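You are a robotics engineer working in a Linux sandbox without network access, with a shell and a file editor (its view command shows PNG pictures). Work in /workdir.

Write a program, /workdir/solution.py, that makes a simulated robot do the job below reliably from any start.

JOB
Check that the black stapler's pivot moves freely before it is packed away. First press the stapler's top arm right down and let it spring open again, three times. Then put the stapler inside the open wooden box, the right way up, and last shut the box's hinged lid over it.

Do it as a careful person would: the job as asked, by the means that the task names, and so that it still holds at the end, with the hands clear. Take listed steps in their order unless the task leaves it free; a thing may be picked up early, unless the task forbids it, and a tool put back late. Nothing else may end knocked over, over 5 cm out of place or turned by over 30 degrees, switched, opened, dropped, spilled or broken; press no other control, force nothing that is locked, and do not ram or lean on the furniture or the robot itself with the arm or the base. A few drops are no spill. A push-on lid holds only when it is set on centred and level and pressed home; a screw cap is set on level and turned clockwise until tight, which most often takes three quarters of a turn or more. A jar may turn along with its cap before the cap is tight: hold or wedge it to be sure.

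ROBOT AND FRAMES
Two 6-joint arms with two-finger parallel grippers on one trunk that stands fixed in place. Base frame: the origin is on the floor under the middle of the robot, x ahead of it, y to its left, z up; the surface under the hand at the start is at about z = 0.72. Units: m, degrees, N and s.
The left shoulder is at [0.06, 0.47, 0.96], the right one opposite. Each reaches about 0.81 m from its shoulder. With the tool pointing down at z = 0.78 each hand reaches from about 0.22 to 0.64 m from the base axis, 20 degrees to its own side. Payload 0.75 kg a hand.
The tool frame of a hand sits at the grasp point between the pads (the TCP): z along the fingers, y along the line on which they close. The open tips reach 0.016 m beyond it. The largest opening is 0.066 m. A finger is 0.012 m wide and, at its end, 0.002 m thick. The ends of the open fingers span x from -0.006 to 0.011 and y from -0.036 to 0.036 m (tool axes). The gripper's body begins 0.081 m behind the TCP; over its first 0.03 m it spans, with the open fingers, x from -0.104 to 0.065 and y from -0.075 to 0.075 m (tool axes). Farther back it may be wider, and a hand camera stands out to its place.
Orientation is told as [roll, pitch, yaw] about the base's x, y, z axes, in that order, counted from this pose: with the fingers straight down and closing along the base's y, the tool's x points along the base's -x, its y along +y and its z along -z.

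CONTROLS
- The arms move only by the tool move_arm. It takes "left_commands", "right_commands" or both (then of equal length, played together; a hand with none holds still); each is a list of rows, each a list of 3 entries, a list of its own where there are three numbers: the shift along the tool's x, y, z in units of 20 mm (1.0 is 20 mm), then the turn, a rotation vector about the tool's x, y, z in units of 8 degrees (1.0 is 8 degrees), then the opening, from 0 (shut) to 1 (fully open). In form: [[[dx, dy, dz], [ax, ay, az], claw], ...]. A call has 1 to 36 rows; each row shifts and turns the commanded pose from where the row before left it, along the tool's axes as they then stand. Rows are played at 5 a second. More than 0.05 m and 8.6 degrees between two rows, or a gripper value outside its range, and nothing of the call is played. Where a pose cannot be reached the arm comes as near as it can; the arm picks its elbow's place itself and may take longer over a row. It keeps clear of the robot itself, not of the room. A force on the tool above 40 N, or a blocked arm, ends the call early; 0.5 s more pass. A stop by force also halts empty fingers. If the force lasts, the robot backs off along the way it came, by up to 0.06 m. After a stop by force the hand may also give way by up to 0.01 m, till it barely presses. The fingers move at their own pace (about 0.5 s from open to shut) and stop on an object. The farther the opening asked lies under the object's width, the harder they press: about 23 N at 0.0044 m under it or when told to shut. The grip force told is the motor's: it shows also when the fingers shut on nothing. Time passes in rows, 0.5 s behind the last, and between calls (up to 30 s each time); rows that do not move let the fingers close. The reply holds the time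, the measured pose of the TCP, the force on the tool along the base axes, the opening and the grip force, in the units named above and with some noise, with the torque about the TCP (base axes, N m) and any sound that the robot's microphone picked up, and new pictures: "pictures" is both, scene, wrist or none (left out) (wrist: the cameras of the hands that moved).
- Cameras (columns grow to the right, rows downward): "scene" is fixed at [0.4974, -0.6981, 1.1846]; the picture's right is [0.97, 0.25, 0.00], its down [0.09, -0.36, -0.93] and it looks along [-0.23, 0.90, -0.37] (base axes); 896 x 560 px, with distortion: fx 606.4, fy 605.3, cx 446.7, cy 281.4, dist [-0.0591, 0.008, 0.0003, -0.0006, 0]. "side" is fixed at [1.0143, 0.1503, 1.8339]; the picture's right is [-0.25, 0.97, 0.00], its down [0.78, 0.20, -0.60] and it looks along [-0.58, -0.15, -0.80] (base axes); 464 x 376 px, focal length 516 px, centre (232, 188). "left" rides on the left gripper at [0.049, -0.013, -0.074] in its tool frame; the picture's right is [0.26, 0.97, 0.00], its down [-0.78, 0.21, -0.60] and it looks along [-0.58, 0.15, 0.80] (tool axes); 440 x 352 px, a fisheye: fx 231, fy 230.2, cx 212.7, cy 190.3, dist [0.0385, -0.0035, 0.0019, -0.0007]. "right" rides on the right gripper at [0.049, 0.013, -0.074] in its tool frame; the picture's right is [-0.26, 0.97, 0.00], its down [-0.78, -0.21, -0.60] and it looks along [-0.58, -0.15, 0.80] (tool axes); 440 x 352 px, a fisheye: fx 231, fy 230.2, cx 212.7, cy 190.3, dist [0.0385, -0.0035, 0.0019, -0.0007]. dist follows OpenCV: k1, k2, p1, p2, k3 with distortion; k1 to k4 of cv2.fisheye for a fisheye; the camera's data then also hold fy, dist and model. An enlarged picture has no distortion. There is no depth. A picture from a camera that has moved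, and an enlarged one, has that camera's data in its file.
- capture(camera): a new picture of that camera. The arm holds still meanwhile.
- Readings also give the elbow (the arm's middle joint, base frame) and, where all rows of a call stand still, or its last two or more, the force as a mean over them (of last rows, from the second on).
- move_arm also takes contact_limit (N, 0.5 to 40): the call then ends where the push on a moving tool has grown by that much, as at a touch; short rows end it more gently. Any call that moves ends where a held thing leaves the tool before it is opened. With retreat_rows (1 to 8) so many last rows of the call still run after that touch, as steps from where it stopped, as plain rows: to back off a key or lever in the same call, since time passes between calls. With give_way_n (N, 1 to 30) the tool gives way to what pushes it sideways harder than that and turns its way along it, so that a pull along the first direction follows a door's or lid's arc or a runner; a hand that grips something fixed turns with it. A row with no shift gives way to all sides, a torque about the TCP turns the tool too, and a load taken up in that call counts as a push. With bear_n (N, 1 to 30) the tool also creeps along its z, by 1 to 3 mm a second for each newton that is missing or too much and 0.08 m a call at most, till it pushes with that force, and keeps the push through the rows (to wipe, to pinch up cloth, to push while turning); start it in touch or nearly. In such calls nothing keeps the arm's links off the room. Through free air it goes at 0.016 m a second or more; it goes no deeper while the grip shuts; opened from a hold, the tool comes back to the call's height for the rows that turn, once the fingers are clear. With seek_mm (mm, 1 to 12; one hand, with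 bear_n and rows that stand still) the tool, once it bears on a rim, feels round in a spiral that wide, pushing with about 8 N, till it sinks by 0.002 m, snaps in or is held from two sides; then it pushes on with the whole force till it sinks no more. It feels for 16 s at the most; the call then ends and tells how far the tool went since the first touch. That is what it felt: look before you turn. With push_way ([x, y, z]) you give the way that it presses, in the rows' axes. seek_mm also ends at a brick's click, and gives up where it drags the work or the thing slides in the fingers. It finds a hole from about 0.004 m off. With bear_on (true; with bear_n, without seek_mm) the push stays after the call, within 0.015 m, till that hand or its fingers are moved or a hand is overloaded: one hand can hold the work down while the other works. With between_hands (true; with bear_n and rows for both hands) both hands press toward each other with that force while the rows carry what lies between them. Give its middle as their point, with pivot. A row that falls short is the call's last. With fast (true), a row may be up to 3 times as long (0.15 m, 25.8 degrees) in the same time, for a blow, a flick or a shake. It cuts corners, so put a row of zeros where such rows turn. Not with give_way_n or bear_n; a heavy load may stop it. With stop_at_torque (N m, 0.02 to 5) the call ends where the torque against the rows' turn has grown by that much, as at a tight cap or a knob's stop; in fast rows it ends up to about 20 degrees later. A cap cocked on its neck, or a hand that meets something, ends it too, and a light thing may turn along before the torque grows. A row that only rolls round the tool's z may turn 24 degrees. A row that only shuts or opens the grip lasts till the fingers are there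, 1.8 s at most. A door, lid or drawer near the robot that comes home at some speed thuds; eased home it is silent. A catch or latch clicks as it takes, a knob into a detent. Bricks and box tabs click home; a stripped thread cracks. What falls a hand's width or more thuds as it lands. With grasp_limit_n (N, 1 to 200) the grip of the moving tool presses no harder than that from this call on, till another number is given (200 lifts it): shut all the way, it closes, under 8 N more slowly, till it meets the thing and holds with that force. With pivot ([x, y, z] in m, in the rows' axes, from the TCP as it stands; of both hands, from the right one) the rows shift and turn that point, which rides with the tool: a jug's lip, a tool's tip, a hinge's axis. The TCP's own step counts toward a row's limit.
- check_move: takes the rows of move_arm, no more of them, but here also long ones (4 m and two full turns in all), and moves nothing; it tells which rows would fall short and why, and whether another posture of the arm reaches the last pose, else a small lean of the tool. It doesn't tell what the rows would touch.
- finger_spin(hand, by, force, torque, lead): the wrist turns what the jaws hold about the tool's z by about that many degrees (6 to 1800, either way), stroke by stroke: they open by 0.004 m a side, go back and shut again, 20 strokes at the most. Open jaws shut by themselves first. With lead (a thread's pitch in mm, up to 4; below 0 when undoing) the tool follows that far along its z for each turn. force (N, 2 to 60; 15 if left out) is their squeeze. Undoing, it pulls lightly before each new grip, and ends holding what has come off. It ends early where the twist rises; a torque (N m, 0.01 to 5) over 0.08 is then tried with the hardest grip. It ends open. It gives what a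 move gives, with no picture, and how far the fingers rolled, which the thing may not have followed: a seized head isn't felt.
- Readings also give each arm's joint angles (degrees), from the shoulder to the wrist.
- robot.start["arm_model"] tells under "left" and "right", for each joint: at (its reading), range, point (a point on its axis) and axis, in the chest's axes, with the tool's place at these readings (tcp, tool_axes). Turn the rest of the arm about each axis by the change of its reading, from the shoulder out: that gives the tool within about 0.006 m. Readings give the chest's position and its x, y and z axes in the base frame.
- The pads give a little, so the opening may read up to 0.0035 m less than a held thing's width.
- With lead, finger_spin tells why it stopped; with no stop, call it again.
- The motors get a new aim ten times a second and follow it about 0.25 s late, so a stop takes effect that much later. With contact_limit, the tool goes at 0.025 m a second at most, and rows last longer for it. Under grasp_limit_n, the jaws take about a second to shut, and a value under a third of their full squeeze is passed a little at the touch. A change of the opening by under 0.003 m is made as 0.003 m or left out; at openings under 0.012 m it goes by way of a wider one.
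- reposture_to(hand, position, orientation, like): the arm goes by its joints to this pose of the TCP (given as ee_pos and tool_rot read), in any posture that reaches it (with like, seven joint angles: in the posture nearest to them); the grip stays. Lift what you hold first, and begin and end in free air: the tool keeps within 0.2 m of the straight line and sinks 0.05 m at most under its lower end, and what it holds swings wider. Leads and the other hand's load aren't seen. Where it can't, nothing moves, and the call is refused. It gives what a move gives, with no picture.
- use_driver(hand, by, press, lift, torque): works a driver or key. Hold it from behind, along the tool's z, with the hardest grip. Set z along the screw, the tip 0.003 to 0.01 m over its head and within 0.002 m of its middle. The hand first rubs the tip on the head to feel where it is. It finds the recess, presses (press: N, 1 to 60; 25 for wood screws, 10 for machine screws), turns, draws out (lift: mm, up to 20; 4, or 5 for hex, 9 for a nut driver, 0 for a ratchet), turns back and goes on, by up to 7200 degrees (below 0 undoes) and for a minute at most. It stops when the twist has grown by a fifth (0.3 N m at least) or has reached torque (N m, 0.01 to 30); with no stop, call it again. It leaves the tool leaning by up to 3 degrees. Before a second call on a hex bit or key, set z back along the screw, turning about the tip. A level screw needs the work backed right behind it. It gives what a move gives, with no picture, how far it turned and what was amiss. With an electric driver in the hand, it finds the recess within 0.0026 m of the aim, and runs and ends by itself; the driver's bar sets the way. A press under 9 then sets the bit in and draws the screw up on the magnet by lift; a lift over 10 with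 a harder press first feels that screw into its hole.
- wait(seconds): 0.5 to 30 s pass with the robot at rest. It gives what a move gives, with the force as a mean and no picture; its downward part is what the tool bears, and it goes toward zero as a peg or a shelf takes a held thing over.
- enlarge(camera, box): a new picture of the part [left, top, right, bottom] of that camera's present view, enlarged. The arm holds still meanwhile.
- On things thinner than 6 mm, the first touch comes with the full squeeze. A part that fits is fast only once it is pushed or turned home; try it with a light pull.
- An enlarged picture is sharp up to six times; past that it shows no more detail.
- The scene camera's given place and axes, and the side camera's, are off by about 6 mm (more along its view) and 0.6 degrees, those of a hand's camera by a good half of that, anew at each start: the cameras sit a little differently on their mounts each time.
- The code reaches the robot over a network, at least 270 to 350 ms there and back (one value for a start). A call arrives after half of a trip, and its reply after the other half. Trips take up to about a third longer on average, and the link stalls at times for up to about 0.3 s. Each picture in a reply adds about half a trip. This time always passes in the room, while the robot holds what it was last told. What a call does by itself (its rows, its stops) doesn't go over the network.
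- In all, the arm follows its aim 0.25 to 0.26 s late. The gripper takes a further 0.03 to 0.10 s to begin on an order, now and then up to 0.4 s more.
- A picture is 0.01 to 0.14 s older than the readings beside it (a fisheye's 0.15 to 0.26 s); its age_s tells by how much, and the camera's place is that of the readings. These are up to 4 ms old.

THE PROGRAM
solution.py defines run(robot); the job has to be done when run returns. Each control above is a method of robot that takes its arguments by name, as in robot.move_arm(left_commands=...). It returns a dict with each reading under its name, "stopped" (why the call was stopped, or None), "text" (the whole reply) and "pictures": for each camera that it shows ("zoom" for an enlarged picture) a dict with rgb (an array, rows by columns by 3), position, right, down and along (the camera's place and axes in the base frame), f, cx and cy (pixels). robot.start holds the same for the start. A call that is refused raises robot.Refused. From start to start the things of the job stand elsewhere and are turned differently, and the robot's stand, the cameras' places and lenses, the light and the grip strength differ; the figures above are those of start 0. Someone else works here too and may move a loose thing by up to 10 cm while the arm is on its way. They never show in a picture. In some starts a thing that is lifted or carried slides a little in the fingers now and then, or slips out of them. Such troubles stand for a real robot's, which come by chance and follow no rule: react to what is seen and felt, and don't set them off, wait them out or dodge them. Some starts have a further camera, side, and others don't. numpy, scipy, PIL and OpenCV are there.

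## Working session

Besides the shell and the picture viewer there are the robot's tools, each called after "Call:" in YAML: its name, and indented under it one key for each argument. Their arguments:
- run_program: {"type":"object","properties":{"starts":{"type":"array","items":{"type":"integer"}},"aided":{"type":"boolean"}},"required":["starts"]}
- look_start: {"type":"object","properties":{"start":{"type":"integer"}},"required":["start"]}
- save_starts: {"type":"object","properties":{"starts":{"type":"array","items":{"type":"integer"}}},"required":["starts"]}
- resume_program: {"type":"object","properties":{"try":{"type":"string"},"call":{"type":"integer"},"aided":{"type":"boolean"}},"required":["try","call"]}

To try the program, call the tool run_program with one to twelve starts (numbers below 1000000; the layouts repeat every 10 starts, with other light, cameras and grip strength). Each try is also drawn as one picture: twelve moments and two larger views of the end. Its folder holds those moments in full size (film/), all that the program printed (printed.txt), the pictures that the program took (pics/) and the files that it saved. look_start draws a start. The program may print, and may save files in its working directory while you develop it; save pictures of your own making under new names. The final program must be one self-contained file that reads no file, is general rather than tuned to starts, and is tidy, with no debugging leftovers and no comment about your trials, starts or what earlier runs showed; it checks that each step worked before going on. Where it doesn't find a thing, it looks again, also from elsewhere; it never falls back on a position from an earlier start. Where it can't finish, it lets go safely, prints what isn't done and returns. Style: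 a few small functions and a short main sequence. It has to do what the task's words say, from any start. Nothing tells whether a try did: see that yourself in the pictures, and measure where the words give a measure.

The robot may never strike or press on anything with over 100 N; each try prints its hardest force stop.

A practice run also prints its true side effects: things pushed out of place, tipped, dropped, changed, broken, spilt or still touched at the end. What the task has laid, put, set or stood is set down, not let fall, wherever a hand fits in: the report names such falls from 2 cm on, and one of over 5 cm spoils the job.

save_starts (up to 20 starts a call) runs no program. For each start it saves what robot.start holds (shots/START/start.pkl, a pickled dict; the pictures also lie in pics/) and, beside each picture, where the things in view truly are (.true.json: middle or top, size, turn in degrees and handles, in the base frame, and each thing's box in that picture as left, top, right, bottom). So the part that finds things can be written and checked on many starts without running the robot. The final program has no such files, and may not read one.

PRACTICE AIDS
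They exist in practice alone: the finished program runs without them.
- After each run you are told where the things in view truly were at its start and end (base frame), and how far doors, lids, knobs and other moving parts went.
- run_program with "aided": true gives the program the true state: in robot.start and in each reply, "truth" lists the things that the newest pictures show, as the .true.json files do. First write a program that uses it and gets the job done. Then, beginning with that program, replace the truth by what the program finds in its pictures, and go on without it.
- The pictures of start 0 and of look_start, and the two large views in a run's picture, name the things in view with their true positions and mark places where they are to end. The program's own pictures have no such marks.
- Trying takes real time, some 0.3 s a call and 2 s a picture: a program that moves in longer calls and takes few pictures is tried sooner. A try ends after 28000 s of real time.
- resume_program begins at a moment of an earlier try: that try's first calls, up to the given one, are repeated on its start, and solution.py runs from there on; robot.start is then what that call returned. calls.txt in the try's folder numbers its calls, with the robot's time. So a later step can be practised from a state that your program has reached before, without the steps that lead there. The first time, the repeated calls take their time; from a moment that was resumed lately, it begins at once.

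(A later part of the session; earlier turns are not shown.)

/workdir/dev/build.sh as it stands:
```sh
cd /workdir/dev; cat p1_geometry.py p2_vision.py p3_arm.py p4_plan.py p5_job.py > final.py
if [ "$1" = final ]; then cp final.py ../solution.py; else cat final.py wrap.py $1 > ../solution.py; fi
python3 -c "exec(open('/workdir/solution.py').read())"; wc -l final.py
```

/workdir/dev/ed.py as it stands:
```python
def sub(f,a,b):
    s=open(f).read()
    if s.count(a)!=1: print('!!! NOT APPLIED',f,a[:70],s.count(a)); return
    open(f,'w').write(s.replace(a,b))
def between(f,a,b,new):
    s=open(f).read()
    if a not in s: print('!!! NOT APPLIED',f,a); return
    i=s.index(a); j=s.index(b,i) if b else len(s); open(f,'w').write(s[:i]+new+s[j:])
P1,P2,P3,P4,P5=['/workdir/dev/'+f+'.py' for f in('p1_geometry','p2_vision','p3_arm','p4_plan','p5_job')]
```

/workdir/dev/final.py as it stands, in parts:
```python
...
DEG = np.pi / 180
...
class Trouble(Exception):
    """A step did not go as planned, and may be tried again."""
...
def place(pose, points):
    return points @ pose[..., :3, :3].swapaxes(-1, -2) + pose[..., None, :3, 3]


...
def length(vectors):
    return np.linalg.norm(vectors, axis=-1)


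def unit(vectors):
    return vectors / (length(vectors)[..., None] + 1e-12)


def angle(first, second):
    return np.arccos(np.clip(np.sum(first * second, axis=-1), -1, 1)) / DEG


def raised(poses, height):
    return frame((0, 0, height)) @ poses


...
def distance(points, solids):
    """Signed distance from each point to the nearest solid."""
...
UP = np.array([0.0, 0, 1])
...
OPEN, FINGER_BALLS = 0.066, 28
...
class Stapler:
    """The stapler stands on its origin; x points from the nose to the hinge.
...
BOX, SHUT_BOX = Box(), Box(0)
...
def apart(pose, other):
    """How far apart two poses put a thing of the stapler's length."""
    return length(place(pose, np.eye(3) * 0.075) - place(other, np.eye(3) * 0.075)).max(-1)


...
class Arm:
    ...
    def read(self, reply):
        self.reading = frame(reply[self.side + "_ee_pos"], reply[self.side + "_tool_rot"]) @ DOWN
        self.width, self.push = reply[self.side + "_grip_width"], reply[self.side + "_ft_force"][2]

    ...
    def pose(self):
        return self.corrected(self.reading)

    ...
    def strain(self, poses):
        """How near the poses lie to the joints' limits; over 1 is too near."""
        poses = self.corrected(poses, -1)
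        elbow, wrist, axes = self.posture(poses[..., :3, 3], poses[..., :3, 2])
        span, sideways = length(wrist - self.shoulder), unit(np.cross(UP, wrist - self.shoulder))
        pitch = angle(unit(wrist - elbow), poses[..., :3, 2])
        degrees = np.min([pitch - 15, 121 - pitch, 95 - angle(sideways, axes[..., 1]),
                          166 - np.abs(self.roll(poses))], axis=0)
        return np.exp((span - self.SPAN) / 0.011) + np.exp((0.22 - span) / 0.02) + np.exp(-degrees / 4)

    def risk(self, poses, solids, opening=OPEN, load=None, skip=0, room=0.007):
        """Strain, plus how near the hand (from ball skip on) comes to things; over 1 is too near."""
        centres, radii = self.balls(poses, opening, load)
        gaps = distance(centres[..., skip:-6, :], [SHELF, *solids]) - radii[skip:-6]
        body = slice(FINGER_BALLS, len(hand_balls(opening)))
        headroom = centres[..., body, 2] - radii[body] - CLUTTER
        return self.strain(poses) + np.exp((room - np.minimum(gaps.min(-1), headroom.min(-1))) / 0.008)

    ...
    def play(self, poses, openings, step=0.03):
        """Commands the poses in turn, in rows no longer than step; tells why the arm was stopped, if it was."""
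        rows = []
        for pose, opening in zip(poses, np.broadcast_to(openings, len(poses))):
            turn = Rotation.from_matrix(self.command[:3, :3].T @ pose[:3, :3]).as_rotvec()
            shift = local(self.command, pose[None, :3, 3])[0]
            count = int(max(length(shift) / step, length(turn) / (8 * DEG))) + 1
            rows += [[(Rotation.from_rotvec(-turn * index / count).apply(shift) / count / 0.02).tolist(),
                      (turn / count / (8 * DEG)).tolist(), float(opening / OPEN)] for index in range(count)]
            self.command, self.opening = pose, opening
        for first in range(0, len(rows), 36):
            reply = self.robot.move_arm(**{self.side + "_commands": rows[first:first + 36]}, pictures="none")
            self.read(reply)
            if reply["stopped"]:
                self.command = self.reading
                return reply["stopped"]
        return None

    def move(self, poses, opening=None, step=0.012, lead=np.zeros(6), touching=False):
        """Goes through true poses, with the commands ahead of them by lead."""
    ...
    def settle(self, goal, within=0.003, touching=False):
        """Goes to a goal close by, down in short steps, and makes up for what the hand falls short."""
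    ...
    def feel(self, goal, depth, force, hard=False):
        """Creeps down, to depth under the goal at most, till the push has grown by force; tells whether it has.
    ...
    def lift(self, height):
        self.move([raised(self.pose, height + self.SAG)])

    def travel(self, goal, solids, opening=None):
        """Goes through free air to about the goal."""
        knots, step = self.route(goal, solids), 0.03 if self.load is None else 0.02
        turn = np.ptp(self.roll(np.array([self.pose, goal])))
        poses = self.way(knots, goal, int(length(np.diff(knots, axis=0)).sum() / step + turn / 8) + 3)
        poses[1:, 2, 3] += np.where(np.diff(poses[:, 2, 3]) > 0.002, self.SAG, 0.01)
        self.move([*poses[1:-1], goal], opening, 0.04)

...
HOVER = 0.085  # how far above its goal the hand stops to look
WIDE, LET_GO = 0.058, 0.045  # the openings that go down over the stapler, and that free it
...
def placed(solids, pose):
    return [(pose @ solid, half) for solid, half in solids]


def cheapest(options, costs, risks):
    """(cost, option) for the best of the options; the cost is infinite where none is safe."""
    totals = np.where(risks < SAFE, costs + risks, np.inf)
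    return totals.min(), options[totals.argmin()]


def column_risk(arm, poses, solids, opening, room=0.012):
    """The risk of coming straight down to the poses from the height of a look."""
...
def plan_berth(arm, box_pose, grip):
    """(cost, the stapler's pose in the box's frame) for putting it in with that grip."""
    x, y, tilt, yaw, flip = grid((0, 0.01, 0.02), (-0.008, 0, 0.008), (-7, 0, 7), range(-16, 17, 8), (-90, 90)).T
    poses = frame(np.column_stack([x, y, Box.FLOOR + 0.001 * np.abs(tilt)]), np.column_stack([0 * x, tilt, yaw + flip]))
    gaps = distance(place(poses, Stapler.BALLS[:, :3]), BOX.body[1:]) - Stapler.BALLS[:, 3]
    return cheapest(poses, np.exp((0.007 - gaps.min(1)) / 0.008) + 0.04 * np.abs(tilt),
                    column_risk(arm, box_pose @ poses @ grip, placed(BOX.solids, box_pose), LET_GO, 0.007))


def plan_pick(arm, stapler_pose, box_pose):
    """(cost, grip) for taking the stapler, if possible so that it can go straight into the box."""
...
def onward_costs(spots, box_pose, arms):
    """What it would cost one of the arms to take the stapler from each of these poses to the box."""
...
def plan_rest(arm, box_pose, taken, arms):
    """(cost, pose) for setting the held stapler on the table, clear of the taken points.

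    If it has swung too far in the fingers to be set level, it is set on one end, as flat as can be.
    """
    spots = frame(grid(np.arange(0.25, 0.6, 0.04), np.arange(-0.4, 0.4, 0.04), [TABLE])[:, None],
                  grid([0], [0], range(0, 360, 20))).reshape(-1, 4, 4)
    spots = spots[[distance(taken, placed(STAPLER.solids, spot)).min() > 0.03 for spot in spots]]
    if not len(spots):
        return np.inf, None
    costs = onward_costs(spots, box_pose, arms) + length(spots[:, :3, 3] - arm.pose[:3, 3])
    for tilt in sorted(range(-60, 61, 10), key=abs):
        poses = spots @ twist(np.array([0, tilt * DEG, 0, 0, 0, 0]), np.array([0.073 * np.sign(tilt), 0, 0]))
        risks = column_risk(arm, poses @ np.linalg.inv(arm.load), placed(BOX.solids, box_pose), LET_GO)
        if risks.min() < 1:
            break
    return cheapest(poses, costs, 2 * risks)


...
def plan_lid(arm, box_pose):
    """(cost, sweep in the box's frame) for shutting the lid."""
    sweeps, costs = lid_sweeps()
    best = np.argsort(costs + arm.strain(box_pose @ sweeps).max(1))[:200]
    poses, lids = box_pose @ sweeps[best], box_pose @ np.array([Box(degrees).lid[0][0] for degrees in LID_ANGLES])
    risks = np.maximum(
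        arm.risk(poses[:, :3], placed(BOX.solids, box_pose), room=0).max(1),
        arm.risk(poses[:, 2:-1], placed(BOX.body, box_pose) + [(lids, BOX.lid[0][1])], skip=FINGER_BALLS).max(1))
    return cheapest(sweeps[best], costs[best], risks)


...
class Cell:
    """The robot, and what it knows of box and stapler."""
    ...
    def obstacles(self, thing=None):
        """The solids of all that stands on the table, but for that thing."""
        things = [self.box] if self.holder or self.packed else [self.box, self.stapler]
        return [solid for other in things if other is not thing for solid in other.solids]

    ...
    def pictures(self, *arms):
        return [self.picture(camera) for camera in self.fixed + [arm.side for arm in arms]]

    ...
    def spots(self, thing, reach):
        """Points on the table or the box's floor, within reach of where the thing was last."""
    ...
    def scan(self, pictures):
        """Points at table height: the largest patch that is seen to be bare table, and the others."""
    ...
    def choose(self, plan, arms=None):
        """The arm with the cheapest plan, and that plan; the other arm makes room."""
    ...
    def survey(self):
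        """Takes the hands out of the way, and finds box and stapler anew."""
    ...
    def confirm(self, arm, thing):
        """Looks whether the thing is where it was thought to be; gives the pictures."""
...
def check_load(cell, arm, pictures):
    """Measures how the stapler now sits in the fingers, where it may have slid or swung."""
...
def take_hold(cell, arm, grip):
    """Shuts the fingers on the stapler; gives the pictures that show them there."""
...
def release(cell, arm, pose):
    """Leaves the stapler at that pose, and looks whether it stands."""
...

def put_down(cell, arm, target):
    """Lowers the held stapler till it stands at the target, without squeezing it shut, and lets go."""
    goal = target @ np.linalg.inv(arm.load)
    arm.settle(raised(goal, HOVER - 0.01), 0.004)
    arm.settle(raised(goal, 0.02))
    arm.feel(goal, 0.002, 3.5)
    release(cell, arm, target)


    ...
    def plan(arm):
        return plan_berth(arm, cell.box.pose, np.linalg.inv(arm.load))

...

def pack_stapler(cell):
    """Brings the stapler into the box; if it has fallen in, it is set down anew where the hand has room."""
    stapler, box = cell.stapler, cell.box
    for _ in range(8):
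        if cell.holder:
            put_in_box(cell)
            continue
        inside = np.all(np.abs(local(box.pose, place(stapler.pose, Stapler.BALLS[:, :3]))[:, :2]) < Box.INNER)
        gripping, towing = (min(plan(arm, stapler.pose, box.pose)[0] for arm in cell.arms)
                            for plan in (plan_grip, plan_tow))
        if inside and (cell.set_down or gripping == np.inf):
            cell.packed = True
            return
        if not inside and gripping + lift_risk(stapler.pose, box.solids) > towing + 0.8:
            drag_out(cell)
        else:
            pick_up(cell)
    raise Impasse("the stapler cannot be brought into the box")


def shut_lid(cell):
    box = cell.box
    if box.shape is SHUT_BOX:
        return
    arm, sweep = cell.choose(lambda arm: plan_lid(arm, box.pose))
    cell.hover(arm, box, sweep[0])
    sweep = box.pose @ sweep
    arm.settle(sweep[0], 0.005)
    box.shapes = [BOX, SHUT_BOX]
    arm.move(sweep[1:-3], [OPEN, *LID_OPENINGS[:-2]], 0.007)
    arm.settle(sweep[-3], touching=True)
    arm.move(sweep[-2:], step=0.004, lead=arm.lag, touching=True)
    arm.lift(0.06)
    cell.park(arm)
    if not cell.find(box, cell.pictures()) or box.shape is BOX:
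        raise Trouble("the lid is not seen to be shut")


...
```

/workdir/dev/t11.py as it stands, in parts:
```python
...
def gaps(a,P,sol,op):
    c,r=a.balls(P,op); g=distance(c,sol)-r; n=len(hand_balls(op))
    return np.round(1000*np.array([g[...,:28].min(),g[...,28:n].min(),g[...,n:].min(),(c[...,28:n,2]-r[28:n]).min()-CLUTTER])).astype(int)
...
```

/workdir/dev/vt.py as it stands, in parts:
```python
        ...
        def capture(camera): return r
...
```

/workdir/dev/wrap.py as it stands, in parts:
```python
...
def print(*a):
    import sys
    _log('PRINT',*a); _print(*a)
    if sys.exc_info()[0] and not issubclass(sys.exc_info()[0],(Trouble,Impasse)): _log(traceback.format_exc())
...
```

View /workdir/m.png

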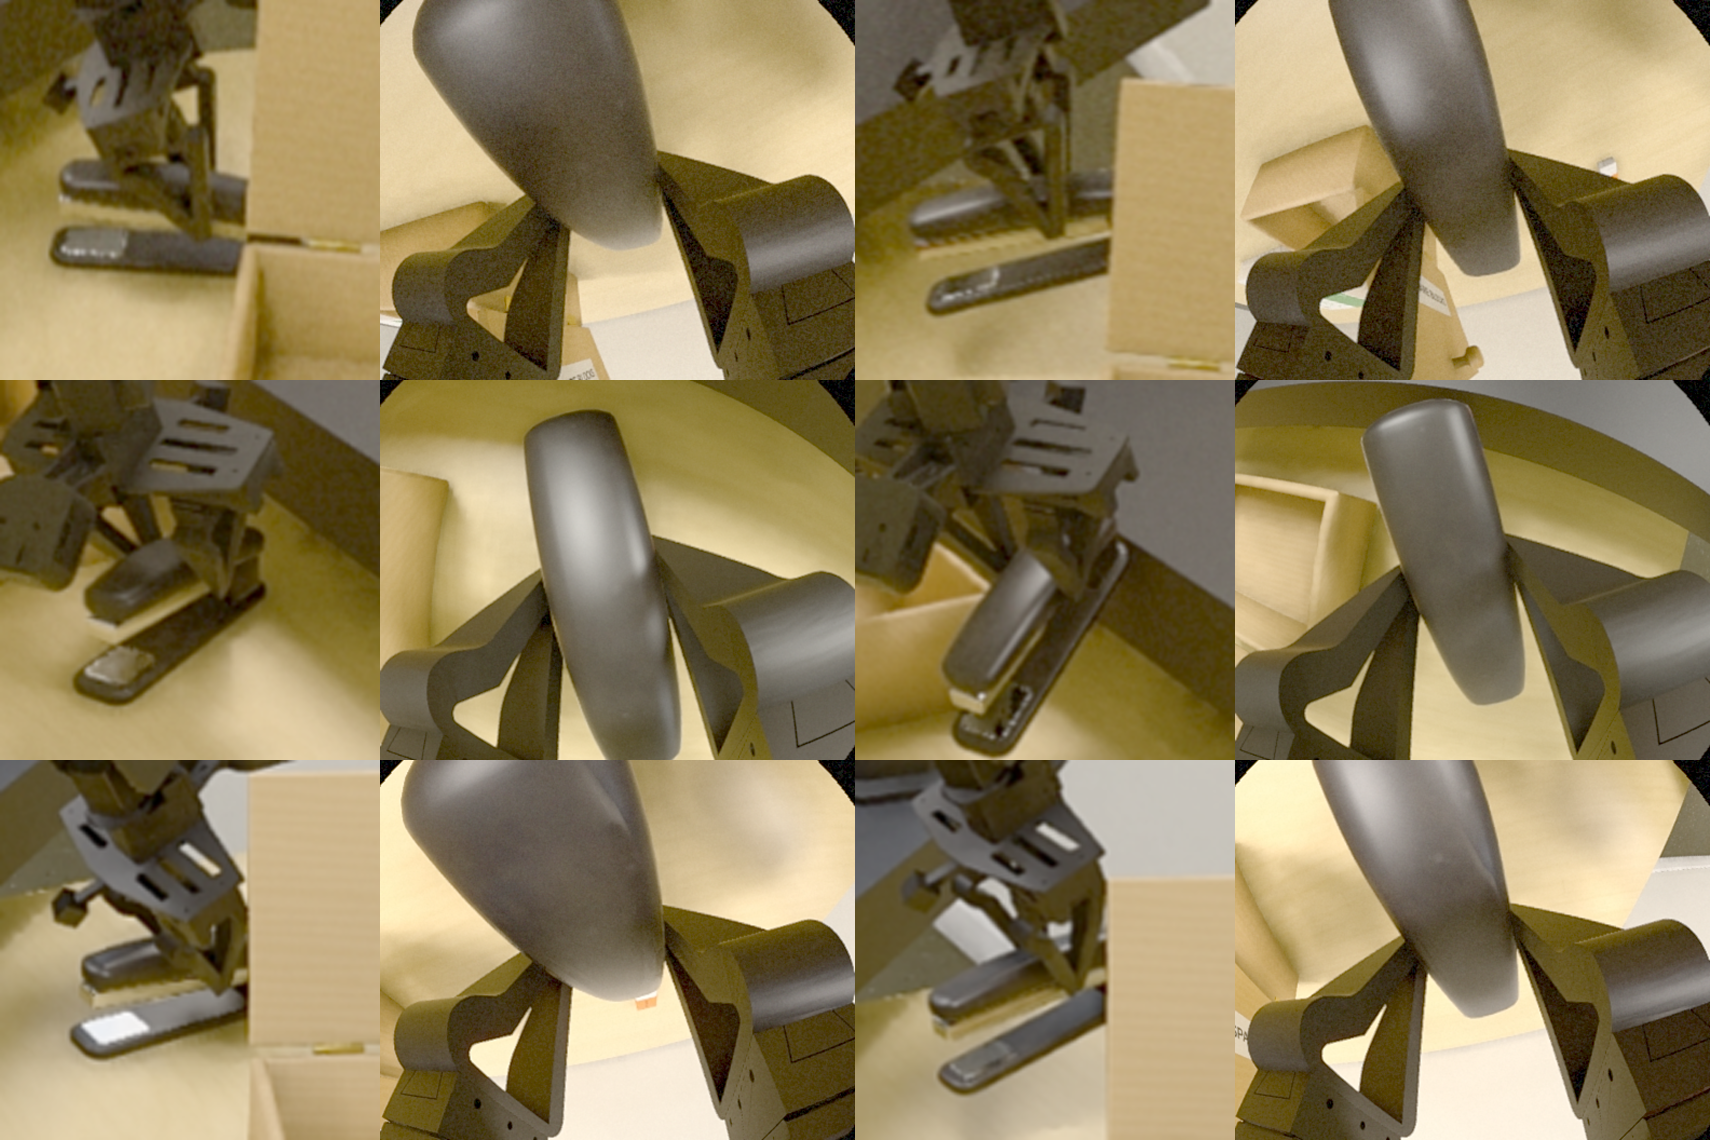

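```bash
cd /workdir; export OMP_NUM_THREADS=1 OPENBLAS_NUM_THREADS=1; cat > /tmp/e.py <<'E'
exec(open('dev/ed.py').read())
sub(P3,"""            if reply["stopped"]:
                self.command = self.reading
                return reply["stopped"]
""","""            if reply["stopped"] or "out of reach" in reply["text"]:
                self.command = self.reading
                return reply["stopped"] or "a pose was out of reach"
""")
sub(P3,"""        return np.exp((span - self.SPAN) / 0.011) + np.exp((0.22 - span) / 0.02) + np.exp(-degrees / 4)
""","""        droop = angle(unit(elbow - self.shoulder), UP)
        return (np.exp((span - self.SPAN) / 0.011) + np.exp((0.22 - span) / 0.02) + np.exp(-degrees / 4)
                + np.exp((droop - 81) / 1.2))
""")
sub(P4,"""    gaps = distance(place(poses, Stapler.BALLS[:, :3]), BOX.body[1:]) - Stapler.BALLS[:, 3]
    return cheapest(poses, np.exp((0.007 - gaps.min(1)) / 0.008) + 0.04 * np.abs(tilt),
                    column_risk(arm, box_pose @ poses @ grip, placed(BOX.solids, box_pose), LET_GO, 0.007))
""","""    gaps = distance(place(poses, Stapler.BALLS[:, :3]), BOX.body[1:]) - Stapler.BALLS[:, 3]
    costs, hands = np.exp((0.007 - gaps.min(1)) / 0.008) + 0.04 * np.abs(tilt), box_pose @ poses @ grip
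    if arm.load is not None:
        costs += 3 * apart(raised(hands, HOVER), arm.pose)
    return cheapest(box_pose @ poses, costs, column_risk(arm, hands, placed(BOX.solids, box_pose), LET_GO, 0.007))
""")
sub(P4,'''"""(cost, the stapler's pose in the box's frame) for putting it in with that grip."""''','''"""(cost, the stapler's pose) for putting it into the box with that grip."""''')
sub(P4,"""    costs = onward_costs(spots, box_pose, arms) + length(spots[:, :3, 3] - arm.pose[:3, 3])
""","""    costs = onward_costs(spots, box_pose, arms) + 2 * apart(raised(spots, HOVER), arm.pose @ arm.load)
""")
between(P5,"def put_down(cell, arm, target):","def pack_stapler(cell):",'''def put_down(cell, plan, look):
    """Carries the stapler to the pose that plan gives, and lowers it till it stands; tells whether it could.

    Over that pose, look gives pictures of the stapler in the fingers, and the plan is made anew.
    """
    arm = cell.holder
    for looks in range(5):
        cost, target = plan(arm)
        if cost == np.inf:
            break
        goal = target @ np.linalg.inv(arm.load)
        if looks and apart(arm.pose, raised(goal, HOVER)) < 0.035:
            arm.settle(raised(goal, HOVER - 0.01), 0.004)
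            arm.settle(raised(goal, 0.02))
            arm.feel(goal, 0.002, 3.5)
            release(cell, arm, target)
            return True
        arm.travel(raised(goal, HOVER), cell.obstacles())
        check_load(cell, arm, look(arm))
    return False


def put_on_table(cell):
    _, taken = cell.scan(cell.pictures(cell.holder))
    if not put_down(cell, lambda arm: plan_rest(arm, cell.box.pose, taken, cell.arms), cell.pictures):
        raise Trouble("there is no place to set the stapler down")


def put_in_box(cell):
    if not put_down(cell, lambda arm: plan_berth(arm, cell.box.pose, np.linalg.inv(arm.load)),
                    lambda arm: cell.confirm(arm, cell.box)):
        put_on_table(cell)
        raise Trouble("the stapler has to be gripped anew")


''')
sub(P5,"""    arm.move(sweep[-2:], step=0.004, lead=arm.lag, touching=True)
""","""    with contextlib.suppress(Trouble):  # if the finger cannot slide all the way out, lifting frees it
        arm.move(sweep[-2:], step=0.004, lead=arm.lag, touching=True)
""")
sub(P4,"""    return cheapest(sweeps[best], costs[best], risks)
""","""    return cheapest(sweeps[best], costs[best] + np.minimum(arm.risk(poses[:, -1], [], skip=FINGER_BALLS), 1), risks)
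""")
E
python3 /tmp/e.py; cat > dev/x_grip.py <<'E'

def _truth(robot,cam):
    r=robot.capture(camera=cam); t=r.get('truth'); t=t.get('things',t) if isinstance(t,dict) else t
    return {x['name']:x for x in t if 'stapler' in x['name']}
def _run(robot):
    cell=Cell(robot); cell.survey(); out=[]
    for along in (0.009,0,0.009,0,0.009,0):
      try:
        Stapler.BALANCE=along
        if not cell.surveyed: cell.survey()
        arm,grip=cell.choose(lambda arm:plan_pick(arm,cell.stapler.pose,cell.box.pose))
        take_hold(cell,arm,grip); spot=cell.stapler.pose; w0=arm.width; g=np.linalg.inv(spot)@arm.pose; goal=arm.pose
        arm.load=np.linalg.inv(arm.pose)@spot
        arm.lift(HOVER); s=_truth(robot,arm.side)['stapler']
        out.append(f"x{g[0,3]*1000:.0f} h{g[2,3]*1000:.0f} lean{-np.arcsin(g[0,2])/DEG:.0f} w{w0*1000:.1f}>{arm.width*1000:.1f} tilt {s['tilt']}")
        arm.settle(raised(goal,.03),touching=True); arm.feel(goal,.002,3.5); release(cell,arm,spot)
      except Trouble as e: out.append(str(e)[:30]); cell.surveyed=False
    print(' | '.join(out))
E
sh dev/build.sh x_grip.py; cat dev/t25.py | head -20; grep -n "plan_berth" dev/t*.py | cut -c1-120
```

```text
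1248 final.py
__name__='x'; exec(open('/workdir/dev/t17.py').read())
for s in range(10):
    S,X=LAY[s,'stapler'],LAY[s,'block box']
    print(s,'grip %.2f lift %.2f tow %.2f'%(min(plan_grip(a,S,X)[0] for a in arms),lift_risk(S,placed(BOX.solids,X)),min(plan_tow(a,S,X)[0] for a in arms)),end=' '); report(S,X)
dev/t17.py:11:    a,c,g=best(lambda a:plan_pick(a,S,X)); cb,b=plan_berth(a,X,g); t2=time.time()
dev/t22.py:6:    a,c,g=best(lambda a:plan_pick(a,S,X)); cb,b=plan_berth(a,X,g)
```

Call:
run_program:
  starts: [120,110,104,103]
  aided: true

```text
start 120: the program ran to its end; ended at 315 s after 243 calls; force stops 0; side effects: none; picture: runs/031_start120/film.png
truly, at the start (base frame, m): stapler arm middle [0.323, 0.076, 0.761], turned to -0.0 degrees (shut 0.0, open 9.0); stapler middle [0.322, 0.076, 0.736], turned 26.0 degrees; block box top [0.52, -0.011, 0.726], turned -67.0 degrees; block box lid middle [0.485, 0.073, 0.858], turned to 104.0 degrees (shut 0.0, open 104.0); eraser middle [0.432, 0.291, 0.726], turned -135.0 degrees; block box middle [0.52, -0.011, 0.754], turned -67.0 degrees; USB cable connector middle [0.487, -0.336, 0.723], turned -135.0 degrees; USB cable connector middle [0.563, -0.329, 0.723], turned 45.0 degrees; USB cable middle [0.566, -0.339, 0.722]
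truly, at the end (base frame, m): stapler arm middle [0.336, 0.069, 0.761], turned to -0.0 degrees (shut 0.0, open 9.0); stapler middle [0.334, 0.069, 0.736], turned 26.0 degrees; block box top [0.52, -0.011, 0.726], turned -67.0 degrees; block box lid middle [0.485, 0.073, 0.858], turned to 104.0 degrees (shut 0.0, open 104.0); block box middle [0.52, -0.011, 0.754], turned -67.0 degrees; eraser middle [0.432, 0.291, 0.726], turned -135.0 degrees
truly, parts that move: stapler arm turns from 0 (shut) to 9 (open) degrees: -0 at the start, -0 to 2.6 on the way, -0 at the end; block box lid turns from 0 (shut) to 104 (open) degrees: 104 at the start, 104 to 104 on the way, 104 at the end
x10 h44 lean-24 w34.3>34.0 tilt 2 | x-1 h44 lean-30 w33.3>33.3 tilt 1 | x9 h44 lean-30 w34.3>34.3 tilt 2 | x-2 h43 lean-30 w33.0>33.0 tilt 1 | x9 h44 lean-31 w35.0>35.0 tilt 2 | x3 h46 lean-19 w35.0>35.0 tilt 3

start 110: the program ran to its end; ended at 317 s after 241 calls; force stops 0; side effects: none; picture: runs/031_start110/film.png
truly, at the start (base frame, m): stapler arm middle [0.323, 0.076, 0.761], turned to -0.0 degrees (shut 0.0, open 9.0); stapler middle [0.322, 0.076, 0.736], turned 26.0 degrees; block box top [0.52, -0.011, 0.726], turned -67.0 degrees; block box lid middle [0.485, 0.073, 0.858], turned to 104.0 degrees (shut 0.0, open 104.0); block box middle [0.52, -0.011, 0.754], turned -67.0 degrees; eraser middle [0.432, 0.291, 0.726], turned -135.0 degrees; USB cable connector middle [0.487, -0.336, 0.723], turned -135.0 degrees; USB cable connector middle [0.563, -0.329, 0.723], turned 45.0 degrees; USB cable middle [0.566, -0.339, 0.722]
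truly, at the end (base frame, m): stapler arm middle [0.33, 0.073, 0.761], turned to -0.0 degrees (shut 0.0, open 9.0); stapler middle [0.329, 0.073, 0.736], turned 25.0 degrees; block box top [0.52, -0.011, 0.726], turned -67.0 degrees; block box lid middle [0.485, 0.073, 0.858], turned to 104.0 degrees (shut 0.0, open 104.0); block box middle [0.52, -0.011, 0.754], turned -67.0 degrees; eraser middle [0.432, 0.291, 0.726], turned -135.0 degrees
truly, parts that move: stapler arm turns from 0 (shut) to 9 (open) degrees: -0 at the start, -0 to 1.4 on the way, -0 at the end; block box lid turns from 0 (shut) to 104 (open) degrees: 104 at the start, 104 to 104 on the way, 104 at the end
the stapler slipped out of the | x3 h45 lean-29 w33.9>33.9 tilt 1 | x9 h43 lean-20 w34.7>34.7 tilt 2 | x1 h45 lean-15 w34.7>34.7 tilt 2 | x10 h43 lean-25 w33.9>33.9 tilt 2 | x1 h45 lean-19 w34.7>34.7 tilt 3

start 104: the program ran to its end; ended at 290 s after 237 calls; force stops 0; side effects: none; picture: runs/031_start104/film.png
truly, at the start (base frame, m): stapler arm middle [0.246, 0.247, 0.761], turned to -0.0 degrees (shut 0.0, open 9.0); stapler middle [0.247, 0.248, 0.736], turned -147.0 degrees; block box top [0.468, 0.04, 0.726], turned -109.0 degrees; block box lid middle [0.498, 0.127, 0.858], turned to 104.0 degrees (shut 0.0, open 104.0); block box middle [0.468, 0.04, 0.754], turned -109.0 degrees; eraser middle [0.447, 0.376, 0.726], turned -135.0 degrees; USB cable connector middle [0.452, -0.301, 0.723], turned -135.0 degrees; USB cable connector middle [0.528, -0.293, 0.723], turned 45.0 degrees; USB cable middle [0.53, -0.304, 0.722]
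truly, at the end (base frame, m): stapler arm middle [0.241, 0.282, 0.761], turned to -0.0 degrees (shut 0.0, open 9.0); stapler middle [0.242, 0.283, 0.736], turned -140.0 degrees; block box top [0.468, 0.04, 0.726], turned -109.0 degrees; block box lid middle [0.498, 0.127, 0.858], turned to 104.0 degrees (shut 0.0, open 104.0); eraser middle [0.447, 0.376, 0.726], turned -135.0 degrees; block box middle [0.468, 0.04, 0.754], turned -109.0 degrees; USB cable connector middle [0.452, -0.301, 0.723], turned -135.0 degrees; USB cable connector middle [0.528, -0.293, 0.723], turned 45.0 degrees; USB cable middle [0.53, -0.304, 0.722]
truly, parts that move: stapler arm turns from 0 (shut) to 9 (open) degrees: -0 at the start, -0 to 2.7 on the way, -0 at the end; block box lid turns from 0 (shut) to 104 (open) degrees: 104 at the start, 104 to 104 on the way, 104 at the end
the stapler slipped out of the | x-2 h43 lean-21 w33.3>32.8 tilt 28 | x8 h42 lean-20 w32.8>32.8 tilt 2 | x-1 h45 lean-14 w34.0>34.0 tilt 3 | x6 h44 lean-24 w34.0>34.0 tilt 2 | x-2 h44 lean-20 w33.1>33.1 tilt 1

start 103: the program ran to its end; ended at 298 s after 241 calls; force stops 0; side effects: none; picture: runs/031_start103/film.png
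truly, at the start (base frame, m): stapler arm middle [0.29, 0.184, 0.761], turned to -0.0 degrees (shut 0.0, open 9.0); stapler middle [0.289, 0.183, 0.736], turned 32.0 degrees; block box top [0.601, 0.086, 0.726], turned -104.0 degrees; block box lid middle [0.623, 0.176, 0.858], turned to 104.0 degrees (shut 0.0, open 104.0); eraser middle [0.448, 0.378, 0.726], turned -135.0 degrees
truly, at the end (base frame, m): stapler arm middle [0.279, 0.185, 0.761], turned to -0.0 degrees (shut 0.0, open 9.0); stapler middle [0.278, 0.185, 0.736], turned 34.0 degrees; block box top [0.601, 0.086, 0.726], turned -104.0 degrees; block box lid middle [0.623, 0.176, 0.858], turned to 104.0 degrees (shut 0.0, open 104.0); eraser middle [0.448, 0.378, 0.726], turned -135.0 degrees; block box middle [0.601, 0.086, 0.754], turned -104.0 degrees; USB cable connector middle [0.452, -0.301, 0.723], turned -135.0 degrees; USB cable connector middle [0.528, -0.293, 0.723], turned 45.0 degrees; USB cable middle [0.53, -0.304, 0.722]
truly, parts that move: stapler arm turns from 0 (shut) to 9 (open) degrees: -0 at the start, -0 to 4 on the way, -0 at the end; block box lid turns from 0 (shut) to 104 (open) degrees: 104 at the start, 104 to 104 on the way, 104 at the end
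x9 h43 lean20 w32.4>32.4 tilt 1 | x-1 h46 lean25 w33.0>33.0 tilt 1 | x9 h44 lean26 w32.7>32.7 tilt 1 | x-0 h44 lean25 w32.4>32.4 tilt 1 | x11 h45 lean25 w33.0>32.7 tilt 1 | x-0 h45 lean25 w33.0>33.0 tilt 1
```

```bash
cd /workdir; export OMP_NUM_THREADS=1 OPENBLAS_NUM_THREADS=1; cat dev/t17.py; python3 dev/t17.py base; sh dev/build.sh
```

```text
exec(open('/workdir/dev/vt.py').read())
class R: start=pickle.load(open('shots/0/start.pkl','rb'))
arms=[Arm(R,s) for s in('left','right')]
def lean(P): return np.round(np.arccos(-P[...,2,2])/DEG)
def span(a,P): return np.round(length(P[...,:3,3]-.2*P[...,:3,2]-a.shoulder),3)
def best(f):
    o=[f(a) for a in arms]; i=int(np.argmin([x[0] for x in o])); return arms[i],*o[i]
def report(S,X,v=True):
    sol=placed(BOX.solids,X); t0=time.time()
    a0,c0,t=best(lambda a:plan_press(a,S,sol)); t1=time.time()
    a,c,g=best(lambda a:plan_pick(a,S,X)); cb,b=plan_berth(a,X,g); t2=time.time()
    al,cl,sw=best(lambda a:plan_lid(a,X))
    if v: print(f'press {a0.side[0]} {c0:.2f}',lean(t),round(np.arctan2(t[1,1],t[0,1])/DEG-90),span(a0,S@t),f'| pick {a.side[0]} {c:.2f} berth {cb:.2f}',g[0,3].round(3),lean(g),span(a,S@g),span(a,X@b@g),f'| lid {al.side[0]} {cl:.2f}  {t1-t0:.1f} {t2-t1:.1f}')
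    return c0,c,cb,cl
def moved(T,rng):
    d=rng.uniform(.05,.1); a=rng.uniform(0,2*np.pi)
    return frame((d*np.cos(a),d*np.sin(a),0))@T@frame(turn=(0,0,rng.uniform(-10,10)))
FOOT=grid(np.linspace(-.075,.075,9),(-.019,.019),(.01,.05))
if __name__=='__main__':
  if sys.argv[1]=='base':
    for s in range(10):
        print(s,end=' '); report(LAY[s,'stapler'],LAY[s,'block box'])
  else:
    rng=np.random.default_rng(int(sys.argv[2])); n=0
    for s in list(range(10))*int(sys.argv[3]):
        while True:
            S,X=LAY[s,'stapler'],LAY[s,'block box']
            if sys.argv[1]=='st': S=moved(S,rng)
            else: X=moved(X,rng)
            gap=distance(place(S,FOOT),placed(BOX.body,X)).min()
            if gap>.01 and place(S,FOOT)[:,0].min()>.17: break
        r=report(S,X,False); n+=1
        if max(r)==np.inf: print(s,np.round(r,1),'gap',round(gap,3),S[:2,3].round(2),X[:2,3].round(2),flush=True)
    print('n',n)
0 press l 0.23 5.0 15 0.474 | pick r 1.44 berth 0.79 0.009 25.0 0.549 0.922 | lid r 0.44  0.3 1.1
1 press l 0.21 15.0 0 0.311 | pick l 0.80 berth 0.63 0.009 10.0 0.324 0.882 | lid l 0.59  0.2 3.4
2 press r 0.27 0.0 -195 0.476 | pick r 2.02 berth 0.63 0.009 25.0 0.496 0.82 | lid r 0.96  0.2 3.9
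3 press l 0.20 10.0 0 0.368 | pick l 1.31 berth 1.10 0.009 20.0 0.384 1.251 | lid l 0.73  0.1 1.1
4 press l 0.15 10.0 0 0.312 | pick l 0.94 berth 0.67 0.009 20.0 0.304 1.143 | lid l 0.48  0.2 1.8
5 press l 0.12 0.0 -180 0.387 | pick l 1.63 berth 1.29 0.009 25.0 0.396 1.129 | lid l 0.96  0.1 0.7
6 press l 0.13 0.0 0 0.428 | pick r 1.53 berth 0.66 0.009 25.0 0.584 0.972 | lid r 0.22  0.1 1.2
7 press l 0.71 30.0 -120 0.406 | pick l 1.71 berth 0.65 0.009 25.0 0.457 1.052 | lid l 0.27  0.1 2.4
8 press l 0.15 0.0 -180 0.425 | pick l 0.98 berth 0.69 0.009 20.0 0.363 1.001 | lid l 0.27  0.1 1.6
9 press l 0.19 5.0 -180 0.415 | pick l 1.39 berth 0.82 0.009 30.0 0.381 1.119 | lid l 0.57  0.1 0.7
1248 final.py
```

```bash
cd /workdir; sed -i 's/span(a,X@b@g)/span(a,b@g)/' dev/t17.py; sed -i 's/X@b@/b@/g' dev/t22.py; cat > dev/sum.sh <<'E'
# sum.sh RUN : short digest of each try of a run
for d in runs/$1_start*; do echo "${d#runs/}: $(grep -o 'drag_out<\|travel<put_down\|travel<view\|feel<stand_up\|out of reach\|heard: [a-z]*' $d/log.txt | sort | uniq -c | tr -s ' ' | tr '\n' ' ') $(grep 'PRINT\|Traceback' $d/log.txt | sed 's/PRINT //' | tr '\n' '|' | cut -c1-300) $(grep SQUEEZE $d/log.txt | sed 's/, (None.*//; s/SQUEEZE \[/sq/' | tr '\n' ' ')"; done
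E
```

```text
(no output)
```

Call:
run_program:
  starts: [112,123,124,125,129,132]
  aided: false

```text
start 112: the program ran to its end; ended at 231 s after 155 calls; force stops 0; side effects: none; picture: runs/032_start112/film.png
truly, at the start (base frame, m): stapler arm middle [0.274, -0.085, 0.761], turned to -0.0 degrees (shut 0.0, open 9.0); stapler middle [0.275, -0.085, 0.736], turned -166.0 degrees; block box top [0.291, -0.251, 0.726], turned 178.0 degrees; block box lid middle [0.383, -0.254, 0.858], turned to 104.0 degrees (shut 0.0, open 104.0); block box middle [0.291, -0.251, 0.754], turned 178.0 degrees; USB cable connector middle [0.166, -0.58, 0.723], turned 0.0 degrees; ream of paper middle [0.47, -0.68, 0.746], turned 170.0 degrees; USB cable middle [0.16, -0.59, 0.722]
truly, at the end (base frame, m): stapler arm middle [0.287, -0.245, 0.767], turned to -0.0 degrees (shut 0.0, open 9.0); stapler middle [0.287, -0.244, 0.742], turned -83.0 degrees; block box lid middle [0.289, -0.251, 0.792], turned to -0.0 degrees (shut 0.0, open 104.0); block box middle [0.291, -0.251, 0.754], turned 178.0 degrees
truly, parts that move: stapler arm turns from 0 (shut) to 9 (open) degrees: -0 at the start, -0 to 9 on the way, -0 at the end; block box lid turns from 0 (shut) to 104 (open) degrees: 104 at the start, -0 to 104 on the way, -0 at the end
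test_pivot: the stapler is not where it was

start 123: the program ran to its end; ended at 225 s after 146 calls; force stops 0; side effects: none; picture: runs/032_start123/film.png
truly, at the start (base frame, m): stapler arm middle [0.29, 0.184, 0.761], turned to -0.0 degrees (shut 0.0, open 9.0); stapler middle [0.289, 0.183, 0.736], turned 32.0 degrees; block box top [0.601, 0.086, 0.726], turned -104.0 degrees; block box lid middle [0.623, 0.176, 0.858], turned to 104.0 degrees (shut 0.0, open 104.0); block box middle [0.601, 0.086, 0.754], turned -104.0 degrees; USB cable connector middle [0.452, -0.301, 0.723], turned -135.0 degrees; USB cable connector middle [0.528, -0.293, 0.723], turned 45.0 degrees; USB cable middle [0.53, -0.304, 0.722]; eraser middle [0.448, 0.378, 0.726], turned -135.0 degrees
truly, at the end (base frame, m): stapler arm middle [0.599, 0.088, 0.767], turned to -0.0 degrees (shut 0.0, open 9.0); stapler middle [0.6, 0.088, 0.742], turned 174.0 degrees; block box top [0.601, 0.086, 0.726], turned -104.0 degrees; block box lid middle [0.601, 0.085, 0.792], turned to -0.0 degrees (shut 0.0, open 104.0); USB cable connector middle [0.452, -0.301, 0.723], turned -135.0 degrees; eraser middle [0.448, 0.378, 0.726], turned -135.0 degrees; USB cable connector middle [0.528, -0.293, 0.723], turned 45.0 degrees; USB cable middle [0.53, -0.304, 0.722]
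truly, parts that move: stapler arm turns from 0 (shut) to 9 (open) degrees: -0 at the start, -0 to 9 on the way, -0 at the end; block box lid turns from 0 (shut) to 104 (open) degrees: 104 at the start, -0 to 104 on the way, -0 at the end

start 124: the program ran to its end; ended at 226 s after 147 calls; force stops 0; side effects: none; picture: runs/032_start124/film.png
truly, at the start (base frame, m): stapler arm middle [0.246, 0.247, 0.761], turned to -0.0 degrees (shut 0.0, open 9.0); stapler middle [0.247, 0.247, 0.736], turned -147.0 degrees; block box top [0.468, 0.04, 0.726], turned -109.0 degrees; block box lid middle [0.498, 0.126, 0.858], turned to 104.0 degrees (shut 0.0, open 104.0); block box middle [0.468, 0.04, 0.754], turned -109.0 degrees; eraser middle [0.447, 0.376, 0.726], turned -135.0 degrees
truly, at the end (base frame, m): stapler arm middle [0.464, 0.033, 0.767], turned to -0.0 degrees (shut 0.0, open 9.0); stapler middle [0.465, 0.032, 0.742], turned 153.0 degrees; block box top [0.468, 0.04, 0.726], turned -109.0 degrees; block box lid middle [0.467, 0.038, 0.792], turned to -0.0 degrees (shut 0.0, open 104.0); eraser middle [0.447, 0.376, 0.726], turned -135.0 degrees; USB cable connector middle [0.452, -0.301, 0.723], turned -135.0 degrees; block box middle [0.468, 0.04, 0.754], turned -109.0 degrees
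truly, parts that move: stapler arm turns from 0 (shut) to 9 (open) degrees: -0 at the start, -0 to 9 on the way, -0 at the end; block box lid turns from 0 (shut) to 104 (open) degrees: 104 at the start, -0 to 104 on the way, -0 at the end

start 125: the program ran to its end; ended at 217 s after 147 calls; force stops 0; side effects: none; picture: runs/032_start125/film.png
truly, at the start (base frame, m): stapler arm middle [0.316, 0.185, 0.761], turned to -0.0 degrees (shut 0.0, open 9.0); stapler middle [0.317, 0.186, 0.736], turned -136.0 degrees; block box top [0.482, -0.061, 0.726], turned -117.0 degrees; block box lid middle [0.524, 0.021, 0.858], turned to 104.0 degrees (shut 0.0, open 104.0); block box middle [0.482, -0.061, 0.754], turned -117.0 degrees; eraser middle [0.441, 0.229, 0.726], turned -135.0 degrees; USB cable connector middle [0.593, -0.301, 0.723], turned -135.0 degrees
truly, at the end (base frame, m): stapler arm middle [0.482, -0.054, 0.767], turned to -0.0 degrees (shut 0.0, open 9.0); stapler middle [0.484, -0.055, 0.742], turned 160.0 degrees; block box top [0.482, -0.06, 0.726], turned -117.0 degrees; block box lid middle [0.481, -0.062, 0.792], turned to -0.0 degrees (shut 0.0, open 104.0); eraser middle [0.441, 0.229, 0.726], turned -135.0 degrees
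truly, parts that move: stapler arm turns from 0 (shut) to 9 (open) degrees: -0 at the start, -0 to 9 on the way, -0 at the end; block box lid turns from 0 (shut) to 104 (open) degrees: 104 at the start, -0 to 104 on the way, -0 at the end

start 129: the program ran to its end; ended at 276 s after 178 calls; force stops 0; side effects: none; picture: runs/032_start129/film.png
truly, at the start (base frame, m): stapler arm middle [0.328, 0.13, 0.761], turned to -0.0 degrees (shut 0.0, open 9.0); stapler middle [0.327, 0.13, 0.736], turned -2.0 degrees; block box top [0.467, -0.015, 0.726], turned -116.0 degrees; block box lid middle [0.508, 0.067, 0.858], turned to 104.0 degrees (shut 0.0, open 104.0); block box middle [0.467, -0.015, 0.754], turned -116.0 degrees; eraser middle [0.453, 0.312, 0.726], turned -135.0 degrees; USB cable connector middle [0.523, -0.301, 0.723], turned -135.0 degrees; USB cable connector middle [0.598, -0.293, 0.723], turned 45.0 degrees; USB cable middle [0.601, -0.304, 0.722]
truly, at the end (base frame, m): stapler arm middle [0.457, -0.018, 0.767], turned to -0.0 degrees (shut 0.0, open 9.0); stapler middle [0.455, -0.018, 0.742], turned -11.0 degrees; block box top [0.467, -0.015, 0.726], turned -116.0 degrees; block box lid middle [0.467, -0.017, 0.792], turned to -0.0 degrees (shut 0.0, open 104.0); eraser middle [0.453, 0.312, 0.726], turned -135.0 degrees; USB cable connector middle [0.523, -0.301, 0.723], turned -135.0 degrees; USB cable connector middle [0.598, -0.293, 0.723], turned 45.0 degrees; block box middle [0.467, -0.015, 0.754], turned -116.0 degrees
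truly, parts that move: stapler arm turns from 0 (shut) to 9 (open) degrees: -0 at the start, -0 to 9 on the way, -0 at the end; block box lid turns from 0 (shut) to 104 (open) degrees: 104 at the start, -0 to 104 on the way, -0 at the end

start 132: the program ran to its end; ended at 264 s after 155 calls; force stops 0; side effects: none; picture: runs/032_start132/film.png
truly, at the start (base frame, m): stapler arm middle [0.274, -0.085, 0.761], turned to -0.0 degrees (shut 0.0, open 9.0); stapler middle [0.275, -0.085, 0.736], turned -166.0 degrees; block box top [0.291, -0.251, 0.726], turned 178.0 degrees; block box lid middle [0.383, -0.254, 0.858], turned to 104.0 degrees (shut 0.0, open 104.0); block box middle [0.291, -0.251, 0.754], turned 178.0 degrees
truly, at the end (base frame, m): stapler middle [0.285, -0.252, 0.742], turned -76.0 degrees; block box lid middle [0.289, -0.251, 0.792], turned to -0.0 degrees (shut 0.0, open 104.0); block box middle [0.291, -0.251, 0.754], turned 178.0 degrees
truly, parts that move: stapler arm turns from 0 (shut) to 9 (open) degrees: -0 at the start, -0 to 9 on the way, -0 at the end; block box lid turns from 0 (shut) to 104 (open) degrees: 104 at the start, -0 to 104 on the way, -0 at the end
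```

```bash
cd /workdir; sh dev/sum.sh 032; wc -l dev/p*.py; ls
```

```text
032_start112:  4 heard: thud  2 out of reach  1 travel<put_down  test_pivot: the stapler is not where it was| 
032_start123:  4 heard: thud  1 travel<put_down   
032_start124:  4 heard: thud  2 travel<put_down   
032_start125:  3 heard: thud  1 travel<put_down   
032_start129:  1 drag_out<  4 heard: thud  1 travel<put_down   
032_start132:  4 heard: thud  2 out of reach  1 travel<put_down   
  136 dev/p1_geometry.py
  326 dev/p2_vision.py
  196 dev/p3_arm.py
  185 dev/p4_plan.py
  405 dev/p5_job.py
 1248 total
dev
m.png
m1.png
m2.png
m_left0.png
m_left1.png
m_right0.png
m_right1.png
m_scene0.png
m_scene1.png
m_side0.png
m_side1.png
o1.txt
o2.txt
pics
runs
shots
solution.py
start0
```

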